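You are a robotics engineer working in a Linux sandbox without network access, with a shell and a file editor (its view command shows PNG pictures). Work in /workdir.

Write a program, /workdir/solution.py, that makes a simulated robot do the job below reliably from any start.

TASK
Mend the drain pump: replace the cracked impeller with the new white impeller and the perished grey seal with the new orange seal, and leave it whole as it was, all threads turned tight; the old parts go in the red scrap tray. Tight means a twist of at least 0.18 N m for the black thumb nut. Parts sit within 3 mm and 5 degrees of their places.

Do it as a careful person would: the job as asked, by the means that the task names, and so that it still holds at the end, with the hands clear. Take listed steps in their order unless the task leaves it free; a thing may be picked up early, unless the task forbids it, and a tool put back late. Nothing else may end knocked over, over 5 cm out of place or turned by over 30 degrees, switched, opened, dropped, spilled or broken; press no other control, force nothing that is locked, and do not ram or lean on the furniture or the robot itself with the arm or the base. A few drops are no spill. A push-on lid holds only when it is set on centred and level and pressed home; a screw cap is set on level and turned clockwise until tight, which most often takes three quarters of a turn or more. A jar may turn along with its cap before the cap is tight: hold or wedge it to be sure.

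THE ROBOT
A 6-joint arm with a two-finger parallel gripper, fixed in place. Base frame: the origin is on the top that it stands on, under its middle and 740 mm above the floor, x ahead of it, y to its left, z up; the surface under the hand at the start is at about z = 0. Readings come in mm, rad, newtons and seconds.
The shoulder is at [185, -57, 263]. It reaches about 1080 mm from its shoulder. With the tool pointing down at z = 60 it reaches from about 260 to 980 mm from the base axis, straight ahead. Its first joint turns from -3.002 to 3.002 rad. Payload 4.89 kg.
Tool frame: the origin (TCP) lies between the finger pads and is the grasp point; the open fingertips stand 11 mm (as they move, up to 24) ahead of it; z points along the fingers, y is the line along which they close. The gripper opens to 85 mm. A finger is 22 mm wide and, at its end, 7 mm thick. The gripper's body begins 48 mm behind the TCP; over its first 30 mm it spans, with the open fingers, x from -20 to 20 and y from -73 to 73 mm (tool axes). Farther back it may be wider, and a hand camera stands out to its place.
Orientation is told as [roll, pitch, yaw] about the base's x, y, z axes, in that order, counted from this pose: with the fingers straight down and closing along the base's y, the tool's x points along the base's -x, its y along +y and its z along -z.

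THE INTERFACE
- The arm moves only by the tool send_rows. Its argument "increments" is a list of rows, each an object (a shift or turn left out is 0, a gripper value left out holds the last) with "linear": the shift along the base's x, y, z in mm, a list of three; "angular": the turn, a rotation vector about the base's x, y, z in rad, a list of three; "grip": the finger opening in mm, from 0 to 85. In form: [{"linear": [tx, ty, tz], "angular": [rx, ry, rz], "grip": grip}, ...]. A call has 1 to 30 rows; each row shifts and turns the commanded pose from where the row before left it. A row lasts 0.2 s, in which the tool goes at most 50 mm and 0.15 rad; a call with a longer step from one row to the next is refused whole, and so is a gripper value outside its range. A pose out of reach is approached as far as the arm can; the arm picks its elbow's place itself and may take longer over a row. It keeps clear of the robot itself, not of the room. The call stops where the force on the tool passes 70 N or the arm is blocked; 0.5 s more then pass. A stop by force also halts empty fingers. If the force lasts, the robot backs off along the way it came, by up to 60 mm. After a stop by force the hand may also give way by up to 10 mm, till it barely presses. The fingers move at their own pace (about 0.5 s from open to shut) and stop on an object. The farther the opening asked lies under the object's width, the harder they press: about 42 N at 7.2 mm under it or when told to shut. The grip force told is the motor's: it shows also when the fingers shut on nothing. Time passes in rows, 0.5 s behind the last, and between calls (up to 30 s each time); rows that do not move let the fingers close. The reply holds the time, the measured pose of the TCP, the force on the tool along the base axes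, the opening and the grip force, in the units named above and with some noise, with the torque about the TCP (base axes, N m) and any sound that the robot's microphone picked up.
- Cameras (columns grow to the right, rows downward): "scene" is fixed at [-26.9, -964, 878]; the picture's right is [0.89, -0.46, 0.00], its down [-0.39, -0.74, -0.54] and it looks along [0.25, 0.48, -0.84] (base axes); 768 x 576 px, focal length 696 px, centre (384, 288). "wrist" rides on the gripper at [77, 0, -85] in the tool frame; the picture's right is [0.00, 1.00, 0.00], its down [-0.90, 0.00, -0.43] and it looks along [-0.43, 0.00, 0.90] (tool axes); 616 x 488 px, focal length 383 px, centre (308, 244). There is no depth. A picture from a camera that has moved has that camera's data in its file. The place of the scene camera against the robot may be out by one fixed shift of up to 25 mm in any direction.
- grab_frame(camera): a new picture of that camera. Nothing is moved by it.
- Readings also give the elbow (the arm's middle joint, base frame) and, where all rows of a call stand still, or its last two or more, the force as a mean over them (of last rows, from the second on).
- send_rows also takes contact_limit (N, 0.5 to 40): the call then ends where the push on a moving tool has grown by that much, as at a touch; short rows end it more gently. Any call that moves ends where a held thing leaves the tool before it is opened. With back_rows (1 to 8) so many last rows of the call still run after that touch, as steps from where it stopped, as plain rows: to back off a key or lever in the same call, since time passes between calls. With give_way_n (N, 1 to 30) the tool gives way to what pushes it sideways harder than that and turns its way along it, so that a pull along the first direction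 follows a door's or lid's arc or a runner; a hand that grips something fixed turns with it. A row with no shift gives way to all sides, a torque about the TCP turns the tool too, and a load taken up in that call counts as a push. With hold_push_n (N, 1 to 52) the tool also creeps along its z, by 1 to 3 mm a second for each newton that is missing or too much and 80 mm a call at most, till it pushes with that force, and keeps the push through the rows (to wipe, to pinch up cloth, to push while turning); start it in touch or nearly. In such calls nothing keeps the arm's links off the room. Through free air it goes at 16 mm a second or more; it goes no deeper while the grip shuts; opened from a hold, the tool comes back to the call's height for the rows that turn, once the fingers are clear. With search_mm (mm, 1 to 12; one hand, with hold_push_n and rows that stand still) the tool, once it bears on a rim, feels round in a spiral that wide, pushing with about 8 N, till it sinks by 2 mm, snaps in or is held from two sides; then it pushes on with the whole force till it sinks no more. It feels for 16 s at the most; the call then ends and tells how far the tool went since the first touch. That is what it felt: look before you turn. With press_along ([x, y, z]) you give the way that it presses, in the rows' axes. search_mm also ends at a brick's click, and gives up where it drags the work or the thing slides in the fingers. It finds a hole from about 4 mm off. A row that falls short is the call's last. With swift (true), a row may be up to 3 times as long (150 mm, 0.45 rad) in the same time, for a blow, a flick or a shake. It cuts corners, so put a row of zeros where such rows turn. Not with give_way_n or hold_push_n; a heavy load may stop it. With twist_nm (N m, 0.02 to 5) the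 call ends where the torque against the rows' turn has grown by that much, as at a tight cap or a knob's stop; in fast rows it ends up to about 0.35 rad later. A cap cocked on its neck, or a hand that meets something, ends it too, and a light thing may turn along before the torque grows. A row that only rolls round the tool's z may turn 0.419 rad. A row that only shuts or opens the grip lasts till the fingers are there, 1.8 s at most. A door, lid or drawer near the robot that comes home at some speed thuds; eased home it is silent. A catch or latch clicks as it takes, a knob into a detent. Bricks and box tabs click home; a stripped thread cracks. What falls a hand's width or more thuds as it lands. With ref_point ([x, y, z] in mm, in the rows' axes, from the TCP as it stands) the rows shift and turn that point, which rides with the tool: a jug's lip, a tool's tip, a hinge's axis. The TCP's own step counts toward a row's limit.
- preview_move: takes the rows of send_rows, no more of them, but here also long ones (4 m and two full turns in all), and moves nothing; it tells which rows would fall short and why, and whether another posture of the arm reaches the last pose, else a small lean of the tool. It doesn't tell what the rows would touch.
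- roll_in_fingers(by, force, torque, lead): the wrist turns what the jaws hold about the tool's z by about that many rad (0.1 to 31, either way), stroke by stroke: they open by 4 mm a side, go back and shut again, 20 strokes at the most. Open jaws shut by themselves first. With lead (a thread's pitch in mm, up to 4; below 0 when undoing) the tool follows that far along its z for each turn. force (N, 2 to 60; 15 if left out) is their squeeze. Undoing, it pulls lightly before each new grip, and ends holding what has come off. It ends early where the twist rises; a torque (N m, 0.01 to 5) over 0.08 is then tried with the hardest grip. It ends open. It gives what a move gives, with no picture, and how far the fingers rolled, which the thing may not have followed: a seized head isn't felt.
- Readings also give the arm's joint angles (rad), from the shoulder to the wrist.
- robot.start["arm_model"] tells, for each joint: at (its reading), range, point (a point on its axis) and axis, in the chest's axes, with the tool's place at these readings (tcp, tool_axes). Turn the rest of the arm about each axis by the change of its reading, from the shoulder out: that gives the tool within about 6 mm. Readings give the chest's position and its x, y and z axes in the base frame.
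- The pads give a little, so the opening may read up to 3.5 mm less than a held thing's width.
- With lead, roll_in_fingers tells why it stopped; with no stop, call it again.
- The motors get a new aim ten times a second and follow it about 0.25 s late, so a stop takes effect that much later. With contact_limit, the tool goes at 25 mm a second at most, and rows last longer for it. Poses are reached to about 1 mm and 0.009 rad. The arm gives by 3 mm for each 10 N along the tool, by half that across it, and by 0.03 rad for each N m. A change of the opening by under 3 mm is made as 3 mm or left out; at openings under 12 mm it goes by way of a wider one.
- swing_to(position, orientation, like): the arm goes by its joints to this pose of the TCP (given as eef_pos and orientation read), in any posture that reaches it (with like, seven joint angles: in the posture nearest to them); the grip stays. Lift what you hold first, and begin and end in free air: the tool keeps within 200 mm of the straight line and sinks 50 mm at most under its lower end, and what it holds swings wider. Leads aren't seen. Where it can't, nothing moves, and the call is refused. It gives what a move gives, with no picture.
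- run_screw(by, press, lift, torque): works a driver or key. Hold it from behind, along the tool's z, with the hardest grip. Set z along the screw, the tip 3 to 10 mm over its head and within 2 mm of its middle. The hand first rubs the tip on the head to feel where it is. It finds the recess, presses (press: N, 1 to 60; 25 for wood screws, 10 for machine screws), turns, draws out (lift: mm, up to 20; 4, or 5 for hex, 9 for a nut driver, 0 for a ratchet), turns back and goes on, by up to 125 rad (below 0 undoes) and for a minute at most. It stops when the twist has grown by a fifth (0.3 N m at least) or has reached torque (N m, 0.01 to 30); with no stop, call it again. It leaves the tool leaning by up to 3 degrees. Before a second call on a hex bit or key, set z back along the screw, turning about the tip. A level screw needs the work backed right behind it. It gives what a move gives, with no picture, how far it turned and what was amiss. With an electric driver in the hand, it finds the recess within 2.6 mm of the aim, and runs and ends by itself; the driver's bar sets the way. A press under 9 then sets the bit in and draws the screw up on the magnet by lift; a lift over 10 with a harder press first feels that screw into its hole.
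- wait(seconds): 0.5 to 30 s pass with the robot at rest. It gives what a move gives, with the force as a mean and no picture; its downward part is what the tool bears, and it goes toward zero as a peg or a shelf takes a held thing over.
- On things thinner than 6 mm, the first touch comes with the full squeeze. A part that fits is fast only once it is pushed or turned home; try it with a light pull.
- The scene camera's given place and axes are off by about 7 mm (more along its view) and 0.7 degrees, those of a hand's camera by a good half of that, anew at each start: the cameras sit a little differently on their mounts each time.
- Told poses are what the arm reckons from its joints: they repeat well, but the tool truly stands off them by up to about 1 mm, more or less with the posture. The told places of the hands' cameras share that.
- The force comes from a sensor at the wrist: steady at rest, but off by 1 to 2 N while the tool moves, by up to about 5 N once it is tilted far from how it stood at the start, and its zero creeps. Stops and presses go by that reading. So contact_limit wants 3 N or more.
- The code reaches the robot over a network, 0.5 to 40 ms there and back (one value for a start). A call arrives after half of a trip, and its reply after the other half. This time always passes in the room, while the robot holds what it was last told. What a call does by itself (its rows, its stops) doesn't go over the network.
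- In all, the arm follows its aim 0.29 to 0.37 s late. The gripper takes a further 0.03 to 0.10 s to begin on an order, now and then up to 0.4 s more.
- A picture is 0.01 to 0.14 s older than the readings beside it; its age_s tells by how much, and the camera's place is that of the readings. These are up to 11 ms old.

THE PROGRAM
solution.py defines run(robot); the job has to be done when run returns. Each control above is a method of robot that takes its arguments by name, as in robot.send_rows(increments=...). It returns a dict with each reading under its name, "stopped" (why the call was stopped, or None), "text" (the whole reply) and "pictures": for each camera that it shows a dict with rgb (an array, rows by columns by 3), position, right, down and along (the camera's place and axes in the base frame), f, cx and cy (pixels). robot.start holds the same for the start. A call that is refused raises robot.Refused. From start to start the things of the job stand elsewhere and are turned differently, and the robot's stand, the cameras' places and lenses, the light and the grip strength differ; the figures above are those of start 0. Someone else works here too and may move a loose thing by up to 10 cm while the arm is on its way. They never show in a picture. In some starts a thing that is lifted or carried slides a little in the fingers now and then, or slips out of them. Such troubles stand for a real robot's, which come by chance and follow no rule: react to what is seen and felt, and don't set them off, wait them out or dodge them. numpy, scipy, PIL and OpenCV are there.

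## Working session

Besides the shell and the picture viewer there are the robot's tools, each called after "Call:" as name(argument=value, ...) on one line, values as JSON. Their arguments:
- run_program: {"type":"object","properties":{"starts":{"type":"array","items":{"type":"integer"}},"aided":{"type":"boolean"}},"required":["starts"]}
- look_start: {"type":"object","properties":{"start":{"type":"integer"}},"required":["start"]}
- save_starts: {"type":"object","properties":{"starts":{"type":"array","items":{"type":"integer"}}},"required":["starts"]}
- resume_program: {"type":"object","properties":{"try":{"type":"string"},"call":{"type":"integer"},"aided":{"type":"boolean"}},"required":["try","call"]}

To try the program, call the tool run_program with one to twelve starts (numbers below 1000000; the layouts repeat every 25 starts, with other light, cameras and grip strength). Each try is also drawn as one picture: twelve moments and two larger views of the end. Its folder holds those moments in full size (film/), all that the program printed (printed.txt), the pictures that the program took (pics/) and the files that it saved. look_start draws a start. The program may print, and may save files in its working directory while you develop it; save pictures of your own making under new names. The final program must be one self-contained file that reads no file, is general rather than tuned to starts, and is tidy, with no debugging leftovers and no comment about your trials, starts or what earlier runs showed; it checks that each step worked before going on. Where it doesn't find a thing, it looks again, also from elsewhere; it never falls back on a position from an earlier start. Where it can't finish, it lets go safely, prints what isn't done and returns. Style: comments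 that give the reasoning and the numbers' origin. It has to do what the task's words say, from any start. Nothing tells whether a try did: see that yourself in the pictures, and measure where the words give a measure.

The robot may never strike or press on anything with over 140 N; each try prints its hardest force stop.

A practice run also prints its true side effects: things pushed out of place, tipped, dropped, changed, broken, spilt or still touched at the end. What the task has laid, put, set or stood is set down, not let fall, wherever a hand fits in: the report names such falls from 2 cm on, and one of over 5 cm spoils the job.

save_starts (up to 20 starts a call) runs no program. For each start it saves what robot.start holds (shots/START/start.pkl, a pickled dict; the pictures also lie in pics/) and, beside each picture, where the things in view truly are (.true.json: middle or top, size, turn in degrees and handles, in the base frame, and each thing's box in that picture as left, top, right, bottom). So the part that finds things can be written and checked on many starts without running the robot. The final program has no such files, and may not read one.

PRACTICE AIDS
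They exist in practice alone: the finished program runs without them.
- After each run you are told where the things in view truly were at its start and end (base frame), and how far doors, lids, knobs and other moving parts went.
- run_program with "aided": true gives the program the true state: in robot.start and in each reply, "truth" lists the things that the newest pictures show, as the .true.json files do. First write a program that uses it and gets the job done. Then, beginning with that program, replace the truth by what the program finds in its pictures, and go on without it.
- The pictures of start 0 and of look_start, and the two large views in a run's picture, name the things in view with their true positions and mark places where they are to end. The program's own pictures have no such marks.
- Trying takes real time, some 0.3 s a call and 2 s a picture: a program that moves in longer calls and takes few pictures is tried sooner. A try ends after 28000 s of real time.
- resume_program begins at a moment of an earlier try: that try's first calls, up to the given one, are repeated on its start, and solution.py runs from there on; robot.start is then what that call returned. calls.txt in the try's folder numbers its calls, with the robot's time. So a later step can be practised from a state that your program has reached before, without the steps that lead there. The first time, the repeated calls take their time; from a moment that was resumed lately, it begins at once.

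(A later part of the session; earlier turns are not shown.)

View /workdir/runs/043_start15/pics/159_wrist.png

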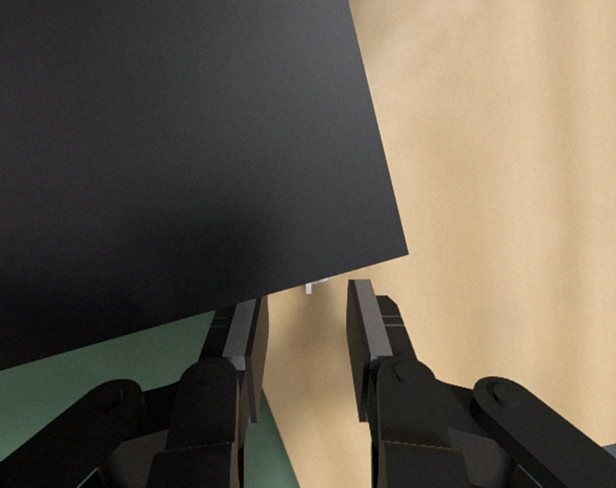

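```bash
cd /workdir && sed -n 205,232p runs/043_start11/log.txt | cut -c1-330; echo ...; sed -n 300,326p runs/043_start11/log.txt | cut -c1-330; grep -n -i "leant\|hardest" runs/040_start10/log.txt | cut -c1-500
```

```text
  93  133.1 w 240     . preview row 1, 2, 3, 4, 5, 6, 7 (row 1: the arm would meet the robot's body; short by 11.0 mm and 0.087 rad; no clear posture reaches the last pose from here;
  94  133.1 w 240     . preview row 6, 7, 8, 9, 10 (row 6: the arm would meet the robot's body; short by 67.0 mm and 0.0 rad; another posture of the arm reaches the last pose)
  95  133.1 w 240     . preview row 3, 4, 5, 6, 7, 8, 9 (row 3: the arm would meet the robot's body; short by 15.0 mm and 0.419 rad; no clear posture reaches the last pose from here;
  96  133.1 w 241     . preview row 10, 11 (row 10: the arm would meet the robot's body; short by 15.0 mm and 0.0 rad; another posture of the arm reaches the last pose)
  97  133.1 w 241     . preview row 3, 4, 5, 7, 8, 9, 10, 11, 12 (row 3: the arm would meet the robot's body; short by 3.0 mm and 0.105 rad; no clear posture reaches the last pose fr
  98  133.1 w 241     . preview ok
  98  133.1 w 241    < best (<124.9 -244.7 44.6 y2.576 l0.600>v, Grasp)
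  98  133.1 w 241    > line_up new impeller 26
  99  138.3 w 243     . 3r [133.5, -315.3, 290.5] [-0.139, -0.279, 2.267] F[-1.4, 0.7, -2.3] Tz-0.05 g0.0/41 j2.37   
 100  140.3 w 245     . 7r [141.8, -255.7, 289.5] [0.002, -0.6, 2.578] F[-2.2, 1.2, -4.7] Tz0.04 g26.0/0 j2.42   
 101  149.5 w 256     . 22r [141.3, -255.7, 74.3] [0.002, -0.6, 2.578] F[-2.3, 1.6, -4.8] Tz0.06 g26.0/0 j2.41  {'contact_limit': 10} 
 102  149.5 w 257     . picture wrist
 102  149.5 w 257     > follow new impeller View
 102  149.5 w 257      = fit (View) Shape <115.6 -238.8 9.0 y-2.136 l0.000> -> (<115.5 -238.7 9.0 y-2.146 l0.000>, 0.88)
 102  149.5 w 257     < follow True
 102  149.5 w 257    < line_up View
 102  149.5 w 257    > close_on new impeller Grasp <124.7 -244.7 44.6 y2.567 l0.600>v <115.5 -238.7 9.0 y-2.146 l0.000>
 102  149.5 w 257     > lower <124.7 -244.7 44.6 y2.567 l0.600>v
 103  151.6 w 258      . 7r [128.3, -247.5, 50.9] [0.002, -0.601, 2.558] F[-2.4, 1.5, -4.0] Tz0.05 g26.0/0 j2.40  {'contact_limit': 5.0} 
 104  152.5 w 260      . 2r [128.4, -247.4, 51.0] [0.002, -0.601, 2.558] F[-2.1, 1.5, -4.0] Tz0.06 g26.0/0 j2.40  {'contact_limit': 5.0} 
 105  154.3 w 262      . 6r [128.4, -247.4, 50.9] [0.002, -0.601, 2.558] F[-2.3, 1.5, -4.0] Tz0.05 g26.0/0 j2.40  {'contact_limit': 5.0} 
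 105  154.3 w 262     < lower False
 106  155.7 w 263     . 2r [128.4, -247.4, 50.9] [0.002, -0.601, 2.558] F[-2.26, 1.53, -3.92] Tz0.06 g8.1/0 j2.40   
 106  155.7 w 263         TRUTH new white impeller [([109.0, -235.0, 21.0], 148.0, 0)]
 107  156.7 w 264     . 1r [128.4, -247.4, 50.9] [0.002, -0.601, 2.558] F[-2.26, 1.67, -4.47] Tz0.06 g26.0/0 j2.40   
 107  156.7 w 264    ! close_on Lost('the fingers missed the new impeller')
 107  156.7 w 264   ! pick_up Lost('the fingers missed the new impeller')
 107  156.7 w 264  ! fetch Lost('the fingers missed the new impeller')
...
 163  204.5 w 358     . preview row 5 (row 5: the arm would meet the robot's body; short by 34.0 mm and 0.0 rad; another posture of the arm reaches the last pose)
 164  204.5 w 358     . preview row 5, 6 (row 5: the arm would meet the robot's body; short by 28.0 mm and 0.0 rad; another posture of the arm reaches the last pose)
 165  204.5 w 358     . preview row 1, 2, 3, 4, 5, 6, 7, 8, 9 (row 1: the arm would meet the robot's body; short by 16.0 mm and 0.122 rad; no clear posture reaches the last pose from
 166  204.5 w 359     . preview row 3, 4, 5, 6, 7, 8, 9, 10, 11 (row 3: the arm would meet the robot's body; short by 16.0 mm and 0.349 rad; no clear posture reaches the last pose fr
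 167  204.5 w 359     . preview ok
 167  204.5 w 359    < best (<120.2 -241.3 47.2 y-0.552 l0.750>v, Grasp)
 167  204.5 w 359    > line_up new impeller 26
 168  209.5 w 361     . 3r [125.3, -313.7, 312.8] [-0.145, -0.29, 2.25] F[-1.2, 0.5, -2.2] Tz-0.05 g0.0/40 j2.36   
 169  216.1 w 367     . 30r [140.2, -254.0, 313.2] [0.005, 0.754, -0.545] F[-3.0, 1.4, -6.3] Tz0.01 g26.0/0 j-0.63   
 170  216.9 w 368     . 1r [140.2, -254.0, 313.3] [0.003, 0.754, -0.548] F[-2.9, 1.39, -6.21] Tz0.04 g26.0/0 j-0.63   
 171  227.0 w 379     . 25r [139.9, -253.8, 72.7] [0.004, 0.745, -0.548] F[-2.9, 1.8, -5.9] Tz0.06 g26.0/0 j-0.63  {'contact_limit': 10} 
 172  227.0 w 379     . picture wrist
 172  227.0 w 379     > follow new impeller View
 172  227.0 w 379      = fit (View) Shape <108.9 -234.4 9.0 y2.590 l0.000> -> (<109.1 -234.8 9.0 y2.590 l0.000>, 0.91)
 172  227.0 w 379     < follow True
 172  227.0 w 379    < line_up View
 172  227.0 w 379    > close_on new impeller Grasp <120.4 -241.8 47.2 y-0.551 l0.750>v <109.1 -234.8 9.0 y2.590 l0.000>
 172  227.0 w 379     > lower <120.4 -241.8 47.2 y-0.551 l0.750>v
 173  229.0 w 381      . 7r [126.2, -245.6, 54.7] [-0.007, 0.747, -0.555] F[-3.0, 1.6, -5.8] Tz0.06 g26.0/0 j-0.66  {'contact_limit': 5.0} 
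 174  229.8 w 382      . 2r [126.3, -245.7, 54.7] [-0.007, 0.745, -0.555] F[-3.0, 2.0, -5.6] Tz0.09 g26.0/0 j-0.66  {'contact_limit': 5.0} {'out of reach, approached as far as the arm can': "row 1 (row 1: the arm would meet the robot's body; short by 4.0 mm and 0.0 rad)"}
 175  231.8 w 384      . 7r [126.3, -245.7, 54.8] [-0.007, 0.745, -0.555] F[-2.7, 1.6, -5.4] Tz0.08 g26.0/0 j-0.66  {'contact_limit': 5.0} 
 175  231.8 w 384     < lower False
 176  233.0 w 386     . 2r [126.4, -245.7, 54.7] [-0.007, 0.754, -0.555] F[-2.89, 1.85, -5.75] Tz0.06 g8.1/0 j-0.65   
 177  234.0 w 387     . 1r [126.4, -245.7, 54.6] [-0.007, 0.754, -0.557] F[-2.88, 1.88, -5.83] Tz0.09 g26.0/0 j-0.65   
 177  234.0 w 387    ! close_on Lost('the fingers missed the new impeller')
 177  234.0 w 387   ! pick_up Lost('the fingers missed the new impeller')
 177  234.0 w 387  ! fetch Lost('the fingers missed the new impeller')
892: 378  596.6 w1568      . 9r [28.5, -515.7, 103.6] [-0.705, 1.019, -0.578] F[1.0, -0.4, -1.9] Tz-0.10 g30.8/42 j-1.44 in row 8: the arm was blocked (forearm on something  {'contact_limit': 3} {'the forearm leant on something, up to 74 N': '', 'hardest press of base, trunk or arm so far': '56 N', 'stops so far': 1}
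894: 379  597.7 w1571      . 7r [28.0, -515.9, 101.1] [-0.771, 1.0, -0.6] F[1.5, 0.3, -1.3] Tz-0.02 g30.8/43 j-1.52 in row 3: the arm was blocked (forearm on something  {'contact_limit': 3} {'the forearm leant on something, up to 50 N': '', 'hardest press of base, trunk or arm so far': '56 N', 'stops so far': 2}
896: 380  598.8 w1575      . 18r [28.4, -516.9, 104.6] [-0.797, 0.99, -0.614] F[0.8, 0.5, -1.6] Tz0.03 g30.8/43 j-1.54 in row 3: the arm was blocked (forearm on something  {'contact_limit': 3} {'the forearm leant on something, up to 81 N': '', 'hardest press of base, trunk or arm so far': '81 N', 'stops so far': 3}
900: 381  600.0 w1581      . 30r [28.4, -516.8, 105.1] [-0.805, 0.984, -0.621] F[0.8, 0.6, -1.4] Tz0.04 g30.8/42 j-1.54 in row 4: the arm was blocked (forearm on something  {'contact_limit': 3.0} {'the forearm leant on something, up to 79 N': '', 'hardest press of base, trunk or arm so far': '81 N', 'stops so far': 4}
909: 382  601.5 w1584   . 4r [28.7, -517.0, 232.8] [-0.805, 0.984, -0.621] F[1.7, 0.3, -0.9] Tz-0.03 g30.8/43 j-1.54   {'the forearm leant on something, up to 12 N': '', 'hardest press of base, trunk or arm so far': '81 N', 'stops so far': 4}
912: 383  603.4 w1588   . 6r [28.2, -516.5, 446.7] [-0.805, 0.984, -0.621] F[0.8, -0.1, -0.9] Tz-0.06 g30.8/43 j-1.54   {'hardest press of base, trunk or arm so far': '81 N', 'stops so far': 4}
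914: 384  606.7 w1595   . 13r [254.5, -421.2, 446.1] [0.002, 0.445, 0.869] F[0.2, -0.3, -0.8] Tz-0.01 g30.8/43 j-2.15   {'hardest press of base, trunk or arm so far': '81 N', 'stops so far': 4}
916: 385  607.8 w1598   . 2r [253.7, -420.2, 411.4] [0.002, 0.445, 0.868] F[0.4, 0.1, -0.5] Tz0.01 g30.8/43 j-2.15   {'hardest press of base, trunk or arm so far': '81 N', 'stops so far': 4}
930: 387  611.8 w1607   . 13r [258.8, -466.0, 411.5] [-0.004, 0.445, -0.693] F[-0.2, 0.5, -1.8] Tz0.01 g30.8/42 j-0.57   {'hardest press of base, trunk or arm so far': '81 N', 'stops so far': 4}
944: 389  616.0 w1619   . 13r [212.5, -471.8, 411.3] [-0.002, 0.448, -2.283] F[0.0, 0.7, -1.3] Tz-0.05 g30.8/43 j0.57   {'hardest press of base, trunk or arm so far': '81 N', 'stops so far': 4}
958: 391  620.2 w1631   . 13r [207.3, -424.7, 411.5] [0.005, 0.447, 2.449] F[-0.2, 0.7, -0.2] Tz-0.04 g30.8/43 j2.12   {'hardest press of base, trunk or arm so far': '81 N', 'stops so far': 4}
1023: 403  628.2 w1657    . 30r [41.7, -571.7, 394.3] [-0.011, 1.009, -0.215] F[0.5, -0.4, -1.9] Tz-0.03 g30.8/43 j-1.07   {'hardest press of base, trunk or arm so far': '81 N', 'stops so far': 4}
1025: 404  629.5 w1660    . 3r [27.4, -579.1, 392.4] [-0.009, 1.042, 0.032] F[1.5, 0.7, -0.6] Tz0.07 g30.8/43 j-1.50   {'hardest press of base, trunk or arm so far': '81 N', 'stops so far': 4}
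1027: 405  642.0 w1686    . 29r [27.3, -578.8, 104.9] [-0.026, 1.058, 0.009] F[1.0, 0.2, -1.0] Tz0.02 g30.8/43 j-1.48  {'contact_limit': 10} {'hardest press of base, trunk or arm so far': '81 N', 'stops so far': 4}
1043: 407  644.3 w1693      . 4r [28.0, -580.2, 92.0] [0.104, 1.047, 0.079] F[0.8, -0.1, -0.8] Tz-0.02 g30.8/43 j-1.40  {'contact_limit': 3} {'hardest press of base, trunk or arm so far': '81 N', 'stops so far': 4}
1045: 408  645.4 w1696      . 2r [28.0, -580.1, 87.0] [0.103, 1.047, 0.077] F[0.8, 0.3, -1.5] Tz0.04 g30.8/43 j-1.40  {'contact_limit': 3} {'hardest press of base, trunk or arm so far': '81 N', 'stops so far': 4}
1047: 409  646.7 w1699      . 3r [27.9, -580.0, 83.7] [0.087, 1.052, 0.065] F[1.6, 0.1, -1.4] Tz0.01 g30.8/43 j-1.40  {'contact_limit': 3} {'hardest press of base, trunk or arm so far': '81 N', 'stops so far': 4}
1051: 410  648.7 w1702      . 21r [27.7, -580.0, 78.3] [0.089, 1.052, 0.065] F[1.0, -0.4, 0.0] Tz-0.04 g30.8/43 j-1.40 in row 7: the force on the tool changed by as much a {'contact_limit': 3.0} {'hardest press of base, trunk or arm so far': '81 N', 'stops so far': 4}
1056: 411  649.8 w1705       . 2r [27.7, -579.9, 78.3] [0.089, 1.052, 0.065] F[0.8, -0.45, -0.31] Tz-0.07 g30.8/42 j-1.40   {'hardest press of base, trunk or arm so far': '81 N', 'stops so far': 4}
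1058: 412  651.0 w1708      . 1r [27.7, -579.9, 78.2] [0.089, 1.052, 0.065] F[0.97, -0.5, -0.5] Tz-0.05 g42.8/0 j-1.40   {'hardest press of base, trunk or arm so far': '81 N', 'stops so far': 4}
1060: 413  653.1 w1711      . 4r [57.9, -581.0, 95.0] [0.087, 1.052, 0.065] F[0.5, 0.6, -1.0] Tz0.06 g42.8/0 j-1.30  {'contact_limit': 10} {'hardest press of base, trunk or arm so far': '81 N', 'stops so far': 4}
1063: 414  655.3 w1713      . 7r [57.9, -581.2, 358.6] [0.089, 1.051, 0.065] F[1.2, -0.4, -1.1] Tz-0.07 g42.8/0 j-1.30   {'hardest press of base, trunk or arm so far': '81 N', 'stops so far': 4}
1064: 415  658.6 w1716      . 13r [60.3, -578.5, 358.3] [0.002, 0.003, 0.543] F[-0.6, 0.6, 0.2] Tz0.00 g0.0/33 j-2.34   {'hardest press of base, trunk or arm so far': '81 N', 'stops so far': 4}
1065: 416  660.1 w1719      . 4r [59.8, -579.4, 254.9] [-0.002, -0.004, 0.548] F[-0.5, 0.2, -0.2] Tz0.00 g0.0/34 j-2.35   {'hardest press of base, trunk or arm so far': '81 N', 'stops so far': 4}
1067: 418  663.4 w1725      . 13r [59.6, -578.2, 215.9] [0.003, 0.0, -1.005] F[0.2, 0.2, -0.5] Tz0.00 g0.0/33 j-0.80   {'hardest press of base, trunk or arm so far': '81 N', 'stops so far': 4}
1069: 420  666.7 w1730      . 13r [59.7, -578.4, 214.9] [0.002, 0.001, -2.604] F[-0.9, 0.2, -0.4] Tz0.00 g0.0/33 j0.80   {'hardest press of base, trunk or arm so far': '81 N', 'stops so far': 4}
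1071: 422  670.0 w1737      . 13r [59.9, -577.6, 253.6] [-0.002, 0.0, 2.131] F[-0.6, 1.0, -0.6] Tz-0.02 g0.0/33 j2.35   {'hardest press of base, trunk or arm so far': '81 N', 'stops so far': 4}
1081: 425  682.4 w1766     . 8r [57.1, -579.1, 200.4] [-0.004, 0.0, 3.103] F[-0.3, 0.9, 0.5] Tz-0.01 g45.5/0 j1.37   {'hardest press of base, trunk or arm so far': '81 N', 'stops so far': 4}
1082: 426  686.6 w1770     . 9r [57.3, -579.3, 113.3] [0.009, 0.003, 3.103] F[-0.5, 0.6, -0.4] Tz0.01 g45.5/0 j1.37  {'contact_limit': 10} {'hardest press of base, trunk or arm so far': '81 N', 'stops so far': 4}
1090: 428  688.8 w1774      . 7r [57.0, -579.6, 86.2] [-0.004, 0.0, 3.103] F[-0.4, 0.5, -0.7] Tz0.01 g45.5/0 j1.37  {'contact_limit': 5.0} {'hardest press of base, trunk or arm so far': '81 N', 'stops so far': 4}
1091: 429  689.9 w1775      . 2r [57.2, -579.2, 80.7] [-0.004, -0.002, 3.103] F[-0.3, 0.8, -0.3] Tz-0.01 g45.5/0 j1.37  {'contact_limit': 5.0} {'hardest press of base, trunk or arm so far': '81 N', 'stops so far': 4}
1092: 430  691.1 w1777      . 3r [57.3, -579.1, 77.7] [-0.004, 0.0, 3.103] F[-0.1, 0.1, -0.4] Tz0.00 g45.5/0 j1.37  {'contact_limit': 5.0} {'hardest press of base, trunk or arm so far': '81 N', 'stops so far': 4}
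1094: 431  693.1 w1780     . 2r [57.3, -578.7, 77.7] [0.005, 0.0, 3.103] F[-0.07, 0.2, -0.06] Tz-0.01 g30.8/26 j1.37   {'hardest press of base, trunk or arm so far': '81 N', 'stops so far': 4}
1095: 432  694.2 w1783     . 2r [57.3, -578.7, 77.7] [0.004, 0.0, 3.103] F[0.01, 0.1, -0.27] Tz-0.02 g30.8/43 j1.37   {'hardest press of base, trunk or arm so far': '81 N', 'stops so far': 4}
1111: 434  697.9 w1792       . 10r [57.2, -578.7, 102.8] [0.005, 0.0, 3.103] F[0.0, 1.3, -1.0] Tz-0.02 g30.8/43 j1.37  {'contact_limit': 40} {'hardest press of base, trunk or arm so far': '81 N', 'stops so far': 4}
1116: 435  699.4 w1795    . 4r [57.2, -578.7, 231.3] [0.004, 0.0, 3.103] F[-0.1, 0.2, -1.3] Tz-0.01 g30.8/43 j1.37   {'hardest press of base, trunk or arm so far': '81 N', 'stops so far': 4}
1118: 436  704.9 w1807    . 24r [231.7, -446.9, 231.2] [0.002, 0.002, 0.031] F[-0.2, 1.1, -1.1] Tz-0.01 g30.8/43 j-1.52   {'hardest press of base, trunk or arm so far': '81 N', 'stops so far': 4}
1120: 437  706.6 w1810    . 3r [232.0, -446.3, 206.6] [0.002, 0.002, 0.03] F[-0.7, 0.6, -0.9] Tz0.00 g30.8/43 j-1.52  {'contact_limit': 10} {'hardest press of base, trunk or arm so far': '81 N', 'stops so far': 4}
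1139: 439  708.6 w1817    . 1r [231.8, -447.4, 202.2] [0.01, -0.003, 0.03] F[0.0, 0.0, -0.6] Tz0.00 g30.8/43 j-1.52  {'contact_limit': 3} {'hardest press of base, trunk or arm so far': '81 N', 'stops so far': 4}
1141: 440  709.7 w1819    . 2r [231.5, -447.1, 198.1] [0.002, 0.002, 0.021] F[-0.7, 0.1, -1.0] Tz-0.01 g30.8/43 j-1.51  {'contact_limit': 3} {'hardest press of base, trunk or arm so far': '81 N', 'stops so far': 4}
1143: 441  711.0 w1822    . 3r [231.8, -447.2, 194.4] [0.002, 0.002, 0.031] F[-0.6, 0.5, -1.0] Tz0.01 g30.8/43 j-1.52  {'contact_limit': 3} {'hardest press of base, trunk or arm so far': '81 N', 'stops so far': 4}
1147: 442  717.6 w1835    . 30r [231.5, -446.8, 159.1] [0.002, 0.002, 0.03] F[-0.3, 0.8, -1.1] Tz0.00 g30.8/43 j-1.52  {'contact_limit': 3.0} {'hardest press of base, trunk or arm so far': '81 N', 'stops so far': 4}
1149: 443  719.7 w1840    . 9r [231.5, -447.1, 152.4] [0.002, 0.0, 0.03] F[-0.2, 0.6, 0.5] Tz0.00 g30.8/42 j-1.52 in row 8: the force on the tool changed by as much a {'contact_limit': 3.0} {'hardest press of base, trunk or arm so far': '81 N', 'stops so far': 4}
< truncated lines 100-116 >
...1905    . 2r [231.3, -446.2, 152.2] [-0.002, 0.0, 0.025] F[-0.53, 0.25, -0.9] Tz-0.01 g30.8/26 j-1.51   {'hardest press of base, trunk or arm so far': '81 N', 'stops so far': 4}
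1206: 463  743.3 w1909    . 2r [231.3, -446.2, 152.2] [-0.002, 0.0, 0.025] F[-0.58, 0.29, -0.98] Tz-0.01 g30.8/43 j-1.51   {'hardest press of base, trunk or arm so far': '81 N', 'stops so far': 4}
1222: 465  746.9 w1924      . 10r [231.3, -445.7, 177.6] [-0.002, 0.0, 0.025] F[0.1, 0.0, -1.5] Tz-0.01 g30.8/43 j-1.51  {'contact_limit': 40} {'hardest press of base, trunk or arm so far': '81 N', 'stops so far': 4}
1225: 466  748.2 w1927  . 3r [231.1, -446.8, 230.0] [-0.002, 0.0, 0.025] F[0.0, 0.4, -1.7] Tz-0.02 g30.8/43 j-1.51   {'hardest press of base, trunk or arm so far': '81 N', 'stops so far': 4}
1230: 468  749.8 w1930  . 4r [231.1, -446.3, 334.9] [-0.002, 0.0, 0.025] F[0.1, 0.5, -1.4] Tz-0.02 g30.8/43 j-1.51   {'hardest press of base, trunk or arm so far': '81 N', 'stops so far': 4}
1232: 469  754.3 w1941  . 19r [134.8, -446.7, 334.8] [-0.003, 0.698, -1.728] F[-0.2, 0.6, -0.8] Tz-0.08 g30.8/43 j0.01   {'hardest press of base, trunk or arm so far': '81 N', 'stops so far': 4}
1234: 470  759.0 w1951  . 10r [135.0, -446.0, 234.6] [0.007, 0.696, -1.721] F[0.0, 0.3, -1.2] Tz-0.03 g30.8/43 j0.01  {'contact_limit': 10} {'hardest press of base, trunk or arm so far': '81 N', 'stops so far': 4}
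1236: 471  760.9 w1955  . 4r [135.1, -446.0, 234.6] [0.007, 0.696, -1.721] F[0.01, 0.28, -0.71] Tz-0.03 g84.9/0 j0.01   {'hardest press of base, trunk or arm so far': '81 N', 'stops so far': 4}
1238: 472  762.4 w1957  . 1r [135.0, -446.0, 234.5] [0.007, 0.696, -1.721] F[0.02, 0.27, -0.64] Tz-0.01 g0.0/31 j0.01   {'hardest press of base, trunk or arm so far': '81 N', 'stops so far': 4}
1242: 473  763.7 w1959  . 3r [134.8, -446.4, 305.0] [0.007, 0.696, -1.721] F[-0.3, 0.7, -1.4] Tz-0.09 g0.0/32 j0.01   {'hardest press of base, trunk or arm so far': '81 N', 'stops so far': 4}
1243: 474  769.0 w1967  . 23r [144.4, -398.3, 305.2] [0.007, 0.003, 2.236] F[0.4, -0.3, 0.3] Tz-0.03 g0.0/31 j2.35   {'hardest press of base, trunk or arm so far': '81 N', 'stops so far': 4}
1244: 475  770.3 w1969  . 3r [144.0, -398.2, 254.3] [-0.002, 0.0, 2.236] F[-0.6, 0.1, 0.2] Tz-0.01 g0.0/32 j2.35   {'hardest press of base, trunk or arm so far': '81 N', 'stops so far': 4}
1246: 477  773.6 w1975  . 13r [144.0, -398.6, 214.6] [-0.004, 0.0, -2.501] F[0.0, 0.2, 0.4] Tz0.01 g0.0/31 j0.81   {'hardest press of base, trunk or arm so far': '81 N', 'stops so far': 4}
1248: 479  776.9 w1980  . 13r [144.1, -398.4, 214.9] [-0.002, 0.002, -0.899] F[-0.4, 0.1, -0.4] Tz0.00 g0.0/31 j-0.80   {'hardest press of base, trunk or arm so far': '81 N', 'stops so far': 4}
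1250: 481  780.2 w1986  . 13r [144.1, -398.0, 255.0] [-0.001, 0.002, 0.652] F[-0.2, 0.6, -0.6] Tz-0.01 g0.0/31 j-2.35   {'hardest press of base, trunk or arm so far': '81 N', 'stops so far': 4}
1253: 483  795.8 w2023  . 3r [106.4, -337.6, 255.0] [0.003, 0.0, 0.513] F[-0.3, 0.2, 0.4] Tz-0.02 g0.0/32 j-2.35   {'hardest press of base, trunk or arm so far': '81 N', 'stops so far': 4}
1255: 485  799.1 w2030  . 13r [106.3, -336.1, 214.8] [0.002, 0.0, -1.038] F[0.1, 0.5, -0.2] Tz0.01 g0.0/31 j-0.80   {'hardest press of base, trunk or arm so far': '81 N', 'stops so far': 4}
1257: 487  802.4 w2035  . 13r [105.9, -337.0, 214.9] [0.0, 0.0, -2.64] F[-0.1, 0.5, 0.1] Tz0.00 g0.0/31 j0.80   {'hardest press of base, trunk or arm so far': '81 N', 'stops so far': 4}
1259: 489  805.7 w2041  . 13r [105.6, -337.5, 254.3] [-0.002, -0.002, 2.087] F[0.2, -0.2, -0.2] Tz-0.03 g0.0/32 j2.35   {'hardest press of base, trunk or arm so far': '81 N', 'stops so far': 4}
1273: 494  821.4 w2073     . 29r [85.8, -318.1, 218.0] [-0.098, -0.068, -0.511] F[0.0, 0.8, 0.6] Tz-0.01 g45.3/0 j-1.45   {'hardest press of base, trunk or arm so far': '81 N', 'stops so far': 4}
1274: 495  826.1 w2078     . 11r [85.7, -317.9, 116.0] [-0.105, -0.068, -0.512] F[0.0, 1.1, 1.0] Tz0.00 g45.3/0 j-1.45  {'contact_limit': 10} {'hardest press of base, trunk or arm so far': '81 N', 'stops so far': 4}
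1282: 497  828.3 w2082      . 7r [86.1, -321.1, 89.7] [-0.105, -0.068, -0.512] F[-0.5, 0.8, 0.1] Tz0.01 g45.3/0 j-1.45  {'contact_limit': 5.0} {'hardest press of base, trunk or arm so far': '81 N', 'stops so far': 4}
1283: 498  829.4 w2083      . 2r [85.7, -322.1, 83.8] [-0.096, -0.066, -0.503] F[-0.4, 0.7, 0.3] Tz-0.01 g45.3/0 j-1.46  {'contact_limit': 5.0} {'hardest press of base, trunk or arm so far': '81 N', 'stops so far': 4}
1284: 499  830.5 w2084      . 2r [85.4, -321.9, 81.1] [-0.096, -0.067, -0.511] F[-0.2, 0.8, 0.2] Tz0.00 g45.3/0 j-1.45  {'contact_limit': 5.0} {'hardest press of base, trunk or arm so far': '81 N', 'stops so far': 4}
1286: 500  832.5 w2089     . 2r [85.4, -321.9, 81.1] [-0.101, -0.067, -0.511] F[-0.59, 0.68, 0.76] Tz-0.01 g30.8/26 j-1.45   {'hardest press of base, trunk or arm so far': '81 N', 'stops so far': 4}
1288: 501  833.5 w2092     . 2r [85.3, -321.9, 81.2] [-0.101, -0.067, -0.511] F[-0.11, 0.81, 1.1] Tz-0.01 g30.8/43 j-1.45   {'hardest press of base, trunk or arm so far': '81 N', 'stops so far': 4}
1304: 503  837.1 w2101       . 10r [85.4, -322.3, 105.9] [-0.101, -0.067, -0.511] F[0.1, 0.0, -1.5] Tz-0.03 g30.8/43 j-1.45  {'contact_limit': 40} {'hardest press of base, trunk or arm so far': '81 N', 'stops so far': 4}
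1325: 517  838.6 w2111    . 8r [85.4, -322.2, 196.8] [-0.101, -0.067, -0.511] F[-0.1, 0.0, -0.7] Tz-0.04 g30.8/43 j-1.45   {'out of reach, approached as far as the arm can': "row 3 (row 3: the arm would meet the robot's body; short by 30.0 mm and 0.0 rad)", 'hardest press of base, trunk or arm so far': '81 N', 'stops so far': 4}
1327: 518  844.3 w2123    . 25r [352.5, -693.6, 389.3] [-0.002, 1.052, -2.627] F[-0.9, 1.5, -0.1] Tz-0.28 g30.8/42 j0.68   {'hardest press of base, trunk or arm so far': '81 N', 'stops so far': 4}
1329: 519  856.3 w2149    . 29r [352.9, -693.1, 104.7] [-0.016, 1.047, -2.639] F[-0.4, 1.2, -0.1] Tz-0.20 g30.8/42 j0.69  {'contact_limit': 10} {'hardest press of base, trunk or arm so far': '81 N', 'stops so far': 4}
1345: 521  858.7 w2155      . 4r [352.4, -693.7, 90.5] [-0.002, 1.053, -2.625] F[-0.2, 1.3, 0.4] Tz-0.21 g30.8/43 j0.68  {'contact_limit': 3} {'hardest press of base, trunk or arm so far': '81 N', 'stops so far': 4}
1347: 522  859.8 w2158      . 2r [352.5, -693.6, 84.4] [-0.018, 1.047, -2.63] F[-0.7, 1.5, 0.0] Tz-0.26 g30.8/43 j0.68  {'contact_limit': 3} {'hardest press of base, trunk or arm so far': '81 N', 'stops so far': 4}
1349: 523  860.9 w2160      . 2r [352.4, -694.5, 81.9] [-0.002, 1.052, -2.625] F[-0.7, 1.4, 0.4] Tz-0.24 g30.8/42 j0.68  {'contact_limit': 3} {'hardest press of base, trunk or arm so far': '81 N', 'stops so far': 4}
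1353: 524  862.2 w2164      . 21r [352.4, -694.8, 79.4] [-0.003, 1.052, -2.627] F[-0.3, 1.6, 1.4] Tz-0.23 g30.8/42 j0.68 in row 4: the force on the tool changed by as much a {'contact_limit': 3.0} {'hardest press of base, trunk or arm so far': '81 N', 'stops so far': 4}
1358: 525  863.3 w2168       . 2r [352.4, -694.8, 79.4] [-0.003, 1.052, -2.627] F[-0.4, 1.67, 1.31] Tz-0.23 g30.8/42 j0.68   {'hardest press of base, trunk or arm so far': '81 N', 'stops so far': 4}
1360: 526  864.4 w2170      . 1r [352.7, -694.0, 79.5] [-0.002, 1.052, -2.627] F[-0.7, 1.37, 1.0] Tz-0.27 g42.8/0 j0.68   {'hardest press of base, trunk or arm so far': '81 N', 'stops so far': 4}
1362: 527  866.5 w2173      . 4r [325.5, -708.9, 96.8] [-0.002, 1.052, -2.625] F[-0.2, 1.3, 0.9] Tz-0.22 g42.8/0 j0.65  {'contact_limit': 10} {'hardest press of base, trunk or arm so far': '81 N', 'stops so far': 4}
1372: 530  869.5 w2177     . 7r [326.4, -708.9, 357.9] [-0.002, 1.05, -2.627] F[-0.1, 1.4, 0.4] Tz-0.23 g42.8/0 j0.65   {'hardest press of base, trunk or arm so far': '81 N', 'stops so far': 4}
1373: 531  871.1 w2180     . 24r [329.2, -706.1, 357.4] [0.0, 0.955, -2.436] F[-0.3, 0.9, 0.5] Tz-0.16 g46.0/0 j0.58   {'out of reach, approached as far as the arm can': 'row 3 (row 3: joint 3 at its end (1 is at the shoulder); short by 2.0 mm and 0.105 rad)', 'hardest press of base, trunk or arm so far': '81 N', 'stops so far': 4}
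1374: 532  874.4 w2183     . 13r [412.5, -668.5, 357.8] [0.0, 0.003, -1.843] F[-0.7, 0.4, -0.2] Tz-0.03 g46.0/0 j0.58   {'hardest press of base, trunk or arm so far': '81 N', 'stops so far': 4}
1375: 533  877.5 w2186     . 12r [441.0, -648.8, 357.1] [0.003, 0.0, -0.412] F[-0.4, 0.0, 0.3] Tz-0.03 g46.0/0 j-0.81   {'hardest press of base, trunk or arm so far': '81 N', 'stops so far': 4}
1376: 534  879.0 w2188     . 3r [363.7, -687.8, 358.0] [-0.002, 0.0, -0.524] F[-0.6, 0.7, 0.0] Tz-0.02 g46.0/0 j-0.81   {'hardest press of base, trunk or arm so far': '81 N', 'stops so far': 4}
1377: 535  880.6 w2190     . 5r [364.3, -687.7, 200.1] [-0.002, 0.0, -0.522] F[-0.2, 0.9, 0.4] Tz-0.02 g46.0/0 j-0.81   {'hardest press of base, trunk or arm so far': '81 N', 'stops so far': 4}
1378: 536  884.5 w2194     . 8r [364.3, -688.1, 121.8] [-0.002, 0.0, -0.522] F[-0.6, 1.1, 0.0] Tz-0.01 g46.0/0 j-0.81  {'contact_limit': 10} {'hardest press of base, trunk or arm so far': '81 N', 'stops so far': 4}
1386: 538  886.6 w2198      . 7r [364.1, -688.2, 94.6] [-0.002, 0.0, -0.531] F[-0.1, 1.0, 0.5] Tz-0.01 g46.0/0 j-0.80  {'contact_limit': 5.0} {'hardest press of base, trunk or arm so far': '81 N', 'stops so far': 4}
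1387: 539  887.7 w2199      . 2r [363.9, -688.0, 89.7] [0.007, 0.0, -0.531] F[-0.3, 0.6, 0.0] Tz-0.01 g46.0/0 j-0.81  {'contact_limit': 5.0} {'hardest press of base, trunk or arm so far': '81 N', 'stops so far': 4}
1388: 540  889.0 w2201      . 3r [363.6, -687.8, 86.6] [-0.002, 0.0, -0.522] F[0.0, 0.5, -0.3] Tz-0.01 g46.0/0 j-0.81  {'contact_limit': 5.0} {'hardest press of base, trunk or arm so far': '81 N', 'stops so far': 4}
1390: 541  891.0 w2208     . 2r [363.5, -687.8, 86.8] [-0.002, 0.0, -0.522] F[-0.28, 0.54, 0.09] Tz-0.01 g30.8/26 j-0.81   {'hardest press of base, trunk or arm so far': '81 N', 'stops so far': 4}
1391: 542  892.1 w2212     . 2r [363.5, -687.8, 86.8] [-0.002, 0.0, -0.522] F[-0.38, 0.55, 0.04] Tz-0.02 g30.8/43 j-0.81   {'hardest press of base, trunk or arm so far': '81 N', 'stops so far': 4}
1407: 544  895.7 w2223       . 10r [363.5, -687.9, 111.4] [-0.002, 0.0, -0.522] F[0.0, -0.1, -0.3] Tz-0.03 g30.8/43 j-0.81  {'contact_limit': 40} {'hardest press of base, trunk or arm so far': '81 N', 'stops so far': 4}
1412: 545  897.2 w2227    . 4r [363.5, -687.2, 231.3] [-0.002, 0.0, -0.522] F[-0.2, 0.6, -1.4] Tz-0.02 g30.8/42 j-0.81   {'hardest press of base, trunk or arm so far': '81 N', 'stops so far': 4}
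1414: 546  901.9 w2237    . 20r [231.2, -445.5, 230.9] [-0.005, -0.002, -3.112] F[0.2, 0.7, -1.3] Tz-0.03 g30.8/43 j1.62   {'hardest press of base, trunk or arm so far': '81 N', 'stops so far': 4}
1416: 547  903.5 w2240    . 3r [231.3, -446.5, 207.4] [0.002, -0.005, -3.112] F[0.0, 1.0, 0.1] Tz-0.01 g30.8/43 j1.62  {'contact_limit': 10} {'hardest press of base, trunk or arm so far': '81 N', 'stops so far': 4}
1435: 549  905.6 w2246    . 2r [232.1, -446.7, 202.2] [-0.002, 0.003, -3.112] F[0.5, 0.6, -0.3] Tz-0.01 g30.8/43 j1.62  {'contact_limit': 3} {'hardest press of base, trunk or arm so far': '81 N', 'stops so far': 4}
1437: 550  906.7 w2248    . 2r [232.9, -446.9, 198.0] [-0.002, 0.003, -3.112] F[-0.3, 0.8, -0.3] Tz-0.01 g30.8/43 j1.62  {'contact_limit': 3} {'hardest press of base, trunk or arm so far': '81 N', 'stops so far': 4}
1439: 551  908.0 w2251    . 3r [233.2, -447.0, 194.8] [-0.005, -0.005, -3.112] F[-0.2, 0.6, -0.7] Tz0.00 g30.8/42 j1.63  {'contact_limit': 3} {'hardest press of base, trunk or arm so far': '81 N', 'stops so far': 4}
1443: 552  914.7 w2264    . 30r [232.9, -447.2, 158.8] [-0.005, -0.005, -3.112] F[0.1, 0.3, 0.0] Tz-0.01 g30.8/42 j1.63  {'contact_limit': 3.0} {'hardest press of base, trunk or arm so far': '81 N', 'stops so far': 4}
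1445: 553  916.6 w2269    . 9r [232.9, -447.5, 152.6] [-0.005, -0.003, -3.112] F[-0.2, 0.4, 0.5] Tz0.00 g30.8/43 j1.63 in row 7: the force on the tool changed by as much a {'contact_limit': 3.0} {'hardest press of base, trunk or arm so far': '81 N', 'stops so far': 4}
1449: 554  917.9 w2273    . 3r [232.8, -447.4, 152.6] [-0.004, -0.003, -3.112] F[-1.05, 2.34, 5.59] Tz0.00 g30.8/43 j1.63   {'hardest press of base, trunk or arm so far': '81 N', 'stops so far': 4}
1451: 555  919.2 w2279    . 3r [232.9, -447.2, 152.5] [-0.002, -0.006, -3.112] F[-1.92, 1.71, 10.1] Tz0.01 g30.8/42 j1.63   {'hardest press of base, trunk or arm so far': '81 N', 'stops so far': 4}
1455: 556  920.3 w2284     . 2r [233.1, -447.1, 152.5] [0.0, -0.006, -3.112] F[-1.55, 1.87, 10.2] Tz-0.02 g30.8/43 j1.63   {'hardest press of base, trunk or arm so far': '81 N', 'stops so far': 4}
1456: 557  921.2 w2288     . 1r [232.5, -447.1, 152.6] [-0.002, -0.003, -3.11] F[0.6, 0.4, 2.9] Tz0.02 g30.8/42 j1.63   {'hardest press of base, trunk or arm so far': '81 N', 'stops so far': 4}
1458: 558  922.3 w2292     . 2r [232.4, -447.1, 152.6] [-0.002, -0.003, -3.11] F[0.51, 0.27, 2.86] Tz0.01 g30.8/42 j1.63   {'hardest press of base, trunk or arm so far': '81 N', 'stops so far': 4}
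1459: 559  923.2 w2295     . 1r [233.0, -446.3, 152.8] [-0.003, -0.005, -3.112] F[-0.5, 0.3, 0.3] Tz-0.03 g30.8/43 j1.63   {'hardest press of base, trunk or arm so far': '81 N', 'stops so far': 4}
1461: 560  924.3 w2298     . 2r [233.0, -446.3, 152.8] [-0.005, -0.005, -3.112] F[-0.64, 0.56, 0.35] Tz-0.01 g30.8/43 j1.63   {'hardest press of base, trunk or arm so far': '81 N', 'stops so far': 4}
1463: 561  925.4 w2300    . 1r [233.1, -446.2, 151.9] [-0.005, -0.005, -3.112] F[-0.26, 0.94, 0.01] Tz-0.01 g42.8/0 j1.63   {'hardest press of base, trunk or arm so far': '81 N', 'stops so far': 4}
1465: 562  927.5 w2303    . 4r [232.8, -446.3, 186.8] [-0.005, -0.005, -3.112] F[-0.1, 0.6, -0.2] Tz-0.03 g42.8/0 j1.63  {'contact_limit': 10} {'hardest press of base, trunk or arm so far': '81 N', 'stops so far': 4}
1468: 563  929.1 w2304    . 1r [232.8, -446.3, 186.7] [-0.005, -0.005, -3.112] F[-0.09, 0.72, -0.1] Tz-0.04 g46.0/0 j1.63   {'hardest press of base, trunk or arm so far': '81 N', 'stops so far': 4}
1469: 564  930.0 w2305    . 1r [232.1, -446.9, 192.9] [0.0, 0.004, -3.112] F[-0.3, 1.1, -0.2] Tz-0.03 g46.0/0 j1.62  {'contact_limit': 10} {'hardest press of base, trunk or arm so far': '81 N', 'stops so far': 4}
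1484: 566  931.4 w2308   . 1r [232.1, -446.9, 192.9] [0.0, 0.004, -3.112] F[-0.21, 1.07, -0.07] Tz-0.05 g52.0/0 j1.62   {'hardest press of base, trunk or arm so far': '81 N', 'stops so far': 4}
1485: 567  932.5 w2309   . 2r [232.2, -447.0, 200.2] [0.0, 0.004, -3.112] F[-0.2, 0.4, -0.1] Tz-0.03 g52.0/0 j1.62   {'hardest press of base, trunk or arm so far': '81 N', 'stops so far': 4}
1486: 568  934.0 w2311  . 4r [232.1, -446.9, 299.8] [0.0, 0.004, -3.112] F[-0.6, 0.5, 0.1] Tz-0.03 g52.0/0 j1.62   {'hardest press of base, trunk or arm so far': '81 N', 'stops so far': 4}
```

```bash
cd /workdir && grep -l "arm was blocked" runs/0[2-4]*/log.txt; sed -n 862,892p runs/040_start10/log.txt | cut -c1-200; grep -n "LEAFLET" src/*.py; sed -n '/^class Ground/,/^def /p' src/d_search.py
```

```text
runs/040_start10/log.txt
runs/040_start8/log.txt
 367  575.6 w1515    > free_places 
 367  575.6 w1515    < free_places ([36.04, -446.76, 0.0], [36.04, -406.76, 0.0], [32.04, -486.76, 0.0], [40.04, -366.76, 0.0], [32.04, -526.76, 0.0], [32.04, -566.76, 0.0])
 368  575.6 w1516    . preview row 3, 4, 5, 6, 7, 8, 9 (row 3: the arm would meet the robot's body; short by 28.0 mm and 0.227 rad; no clear posture reaches the last pose from here;
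 369  575.6 w1516    . preview row 2, 3, 4, 5, 6, 7, 8, 9 (row 2: the arm would meet the robot's body; short by 17.0 mm and 0.157 rad; no clear posture reaches the last pose from he
 370  575.6 w1516    . preview row 7 (row 7: the arm would meet the robot's body; short by 25.0 mm and 0.0 rad; another posture of the arm reaches the last pose)
 371  575.6 w1517    . preview row 2, 3, 4, 5, 6, 7, 8, 9 (row 2: the arm would meet the robot's body; short by 19.0 mm and 0.192 rad; no clear posture reaches the last pose from he
 372  575.6 w1517    . preview ok
 372  575.6 w1517    > best ((98.26, <36.1 -528.1 77.3 y2.881 l1.050>v), (98.26, <36.3 -525.9 77.3 y-2.879 l1.050>v), (98.26, <29.2 -523.6 77.3 y-0.784 l1.050>v), (98.26, <27.9 -525.4 77.3 y-0.261 l1.
 373  575.6 w1517     . preview ok
 373  575.6 w1517    < best (<27.9 -525.4 77.3 y-0.261 l1.050>v)
 374  578.0 w1523    . 8r [21.8, -318.5, 388.5] [-0.356, 0.351, -0.637] F[0.8, 0.5, -1.5] Tz0.01 g30.8/43 j-1.25   
 374  578.0 w1523        TRUTH grey pump chamber [([40.0, -332.0, 382.0], 61.0, 90)]
 375  580.5 w1529    . 9r [28.2, -525.9, 388.5] [-0.005, 1.052, -0.267] F[0.6, -0.3, -1.3] Tz-0.03 g30.8/43 j-0.97   
 375  580.5 w1529        TRUTH grey pump chamber [([40.0, -530.0, 369.0], 74.0, 51)]
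 376  592.8 w1555    . 29r [27.5, -525.7, 102.0] [-0.005, 1.052, -0.267] F[0.9, -0.5, -1.2] Tz-0.04 g30.8/43 j-0.97  {'contact_limit': 10} 
 376  592.8 w1555        TRUTH grey pump chamber [([40.0, -530.0, 82.0], 74.0, 51)]
 377  592.8 w1555    . picture wrist
 377  592.8 w1555    > check_load View
 377  592.8 w1555     = fit (View) Shape <-60.4 -0.1 -1.7 y0.344 l1.201> (1, 0.50, 0, 0, 0, 0) -> (<-60.3 0.3 -1.7 y0.344 l1.201>, 0.83)
 377  592.8 w1556     = fit (View) Shape <-60.3 0.3 -1.7 y-0.003 l1.201> (0.30, 0.30, 0, 0, 0, 0.02) -> (<-60.3 0.3 -1.7 y-0.004 l1.201>, 0.87)
 377  592.8 w1556     = fit (View) Shape <-66.2 -0.7 7.3 y0.344 l1.201> (2, 1, 2, 0.02, 0.05, 0) -> (<-66.6 -2.1 7.4 y0.331 l1.201>, 0.80)
 377  592.8 w1557     = fit (View) Shape <-66.6 -2.1 7.4 y0.131 l1.201> (0.30, 0.30, 0, 0, 0, 0.02) -> (<-66.6 -2.1 7.4 y0.131 l1.201>, 0.78)
 377  592.8 w1557     = fit (View) Shape <-62.3 0.6 1.3 y0.344 l1.201> (2, 1, 2, 0.02, 0.05, 0) -> (<-60.8 0.5 -1.1 y0.351 l1.195>, 0.91)
 377  592.8 w1557     = fit (View) Shape <-60.8 0.5 -1.1 y-0.003 l1.195> (0.30, 0.30, 0, 0, 0, 0.02) -> (<-60.8 0.4 -1.1 y-0.002 l1.195>, 0.87)
 377  592.8 w1557     = fit (View) Shape <-64.2 -0.1 4.3 y0.344 l1.201> (2, 1, 2, 0.02, 0.05, 0) -> (<-66.6 -1.8 7.3 y0.333 l1.200>, 0.79)
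 377  592.8 w1558     = fit (View) Shape <-66.6 -1.8 7.3 y0.005 l1.200> (0.30, 0.30, 0, 0, 0, 0.02) -> (<-66.6 -2.1 7.3 y0.008 l1.200>, 0.78)
 377  592.8 w1558     = fit (View) Shape <-60.4 0.6 -1.7 y0.344 l1.201> (2, 1, 2, 0.02, 0.05, 0) -> (<-60.8 0.5 -1.1 y0.351 l1.195>, 0.91)
 377  592.8 w1558     = fit (View) Shape <-60.8 0.5 -1.1 y-0.003 l1.195> (0.30, 0.30, 0, 0, 0, 0.02) -> (<-60.8 0.4 -1.1 y-0.002 l1.195>, 0.87)
 377  592.8 w1558    > set_down <58.3 -533.7 25.7 y0.302 l0.891> loose
 377  592.8 w1558     > lower <28.0 -510.9 75.1 y0.300 l1.860> 3
 378  596.6 w1568      . 9r [28.5, -515.7, 103.6] [-0.705, 1.019, -0.578] F[1.0, -0.4, -1.9] Tz-0.10 g30.8/42 j-1.44 in row 8: the arm was blocked (forearm on something  {'contact_limit': 3} {'the for
src/c_models.py:7:IMPELLER_SEAT, TRAY_FLOOR, LEAFLET = 88.0, 4.0, 270.0
src/d_search.py:208:        return np.max([self.chart.at(self.free, points), points[:, 2] - LEAFLET, in_front], 0)
src/f_cell.py:174:            self.arm.travel(eye * Pose(-self.arm.mount.p), LEAFLET, None if self.load else 85)
class Ground:
    """What pictures from above tell of the work top round a place on the board.

    Each layer tells how far a cell lies inside: the board, bare wood or table, the room that board
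    and table make up together, and the space that is free of anything tall.
    """

    def __init__(self, views, middle, hub):
        chart = self.chart = Chart(middle, 600, 4)
        wood, green, red = (chart.paint(views, colour, BOARD) > 0.5 for colour in (is_wood, is_green, is_red))
        # The pump and the mat may cut the board's wood in pieces. Other wood lies far off, and what
        # passes for wood on the leaflet is narrow.
        _, pieces = cv2.connectedComponents(chart.opened(wood, 24).astype(np.uint8))
        board = chart.hull(chart.xy[np.isin(pieces, pieces[chart.opened(wood, 72) & (chart.away(middle) < 280)])])
        self.board = chart.depth(board)
        self.bare = np.maximum(chart.depth(~chart.opened(~wood, 8) & board),
                               chart.depth(~chart.opened(~green, 8) & ~board))
        _, pieces = cv2.connectedComponents((~chart.opened(~(board | green | red), 44)).astype(np.uint8))
        room = pieces == max(1, chart.at(pieces, middle))
        self.room = chart.depth(room)
        # Whatever else is near the board counts as tall, like the leaflet; only the robot's foot doesn't.
        self.free = chart.depth(room | (self.board < -240) | (chart.away(hub) < 260))
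        self.inward = np.dstack(np.gradient(chart.blur(self.board, 20), chart.cell))

    def height(self, xy, margin=2.0):
        """The ground's height, with the board taken as larger by the margin."""
        return BOARD * (self.chart.at(self.board, xy) > -margin)

    def gaps(self, points):
        """How far the points are beside, over or in front of the leaflet."""
        # It leans away from the board by half its height; the chart has its foot up to two cells too near.
        feet = points[:, :2] + 0.5 * points[:, 2:] * self.chart.at(self.inward, points)
        in_front = 0.9 * (self.chart.at(self.free, feet) + 8)
        return np.max([self.chart.at(self.free, points), points[:, 2] - LEAFLET, in_front], 0)


def sightings(views, kind, chart, allowed, height):
```

```bash
cd /workdir && ls runs/040_start10 runs/040_start10/film; grep -n "blocked" runs/040_start10/calls.txt | cut -c1-400 | head -5; grep TRUTH runs/040_start10/log.txt | head -14 | cut -c1-160
```

```text
runs/040_start10:
calls.txt
film
film.png
log.txt
pics
printed.txt
solution.py
views.pkl

runs/040_start10/film:
00_0s.png
01_38s.png
02_66s.png
03_106s.png
04_153s.png
05_196s.png
06_275s.png
07_356s.png
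08_520s.png
09_718s.png
10_799s.png
11_934s.png
   1    0.0 w   1       TRUTH pump motor [([232.0, -447.0, 70.0], -89.0, 0)]
   1    0.0 w   1       TRUTH new orange seal [([368.0, -440.0, 15.0], -121.0, 0)]
   1    0.0 w   1       TRUTH grey pump chamber [([218.0, -448.0, 110.0], -89.0, 0)]
   1    0.0 w   1       TRUTH new white impeller [([400.0, -210.0, 21.0], 61.0, 0)]
   1    0.0 w   1       TRUTH black thumb nut [([231.0, -393.0, 126.0], -89.0, 0), ([233.0, -501.0, 126.0], -89.0, 0)]
   1    0.0 w   1       TRUTH tray [([211.0, -691.0, 13.0], -91.0, None)]
   1    0.0 w   1       TRUTH red scrap tray [([211.0, -691.0, 23.0], -91.0, 0)]
   1    0.0 w   1       TRUTH pump repair board [([266.0, -482.0, 5.0], -91.0, 0)]
   3    3.0 w   5       TRUTH cracked impeller [([232.0, -447.0, 100.0], -89.0, 0)]
  12   18.4 w  35      TRUTH drain pump leaflet [([535.0, -458.0, 133.0], -91.0, 0)]
  16   22.8 w  44      TRUTH perished grey seal [([232.0, -447.0, 81.0], -89.0, 0)]
  29   51.5 w 113       TRUTH grey pump chamber [([218.0, -447.0, 110.0], -89.0, 0)]
  29   51.5 w 113       TRUTH black thumb nut [([233.0, -501.0, 127.0], -122.0, 0)]
  33   60.9 w 146       TRUTH black thumb nut [([233.0, -501.0, 128.0], -155.0, 0)]
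```

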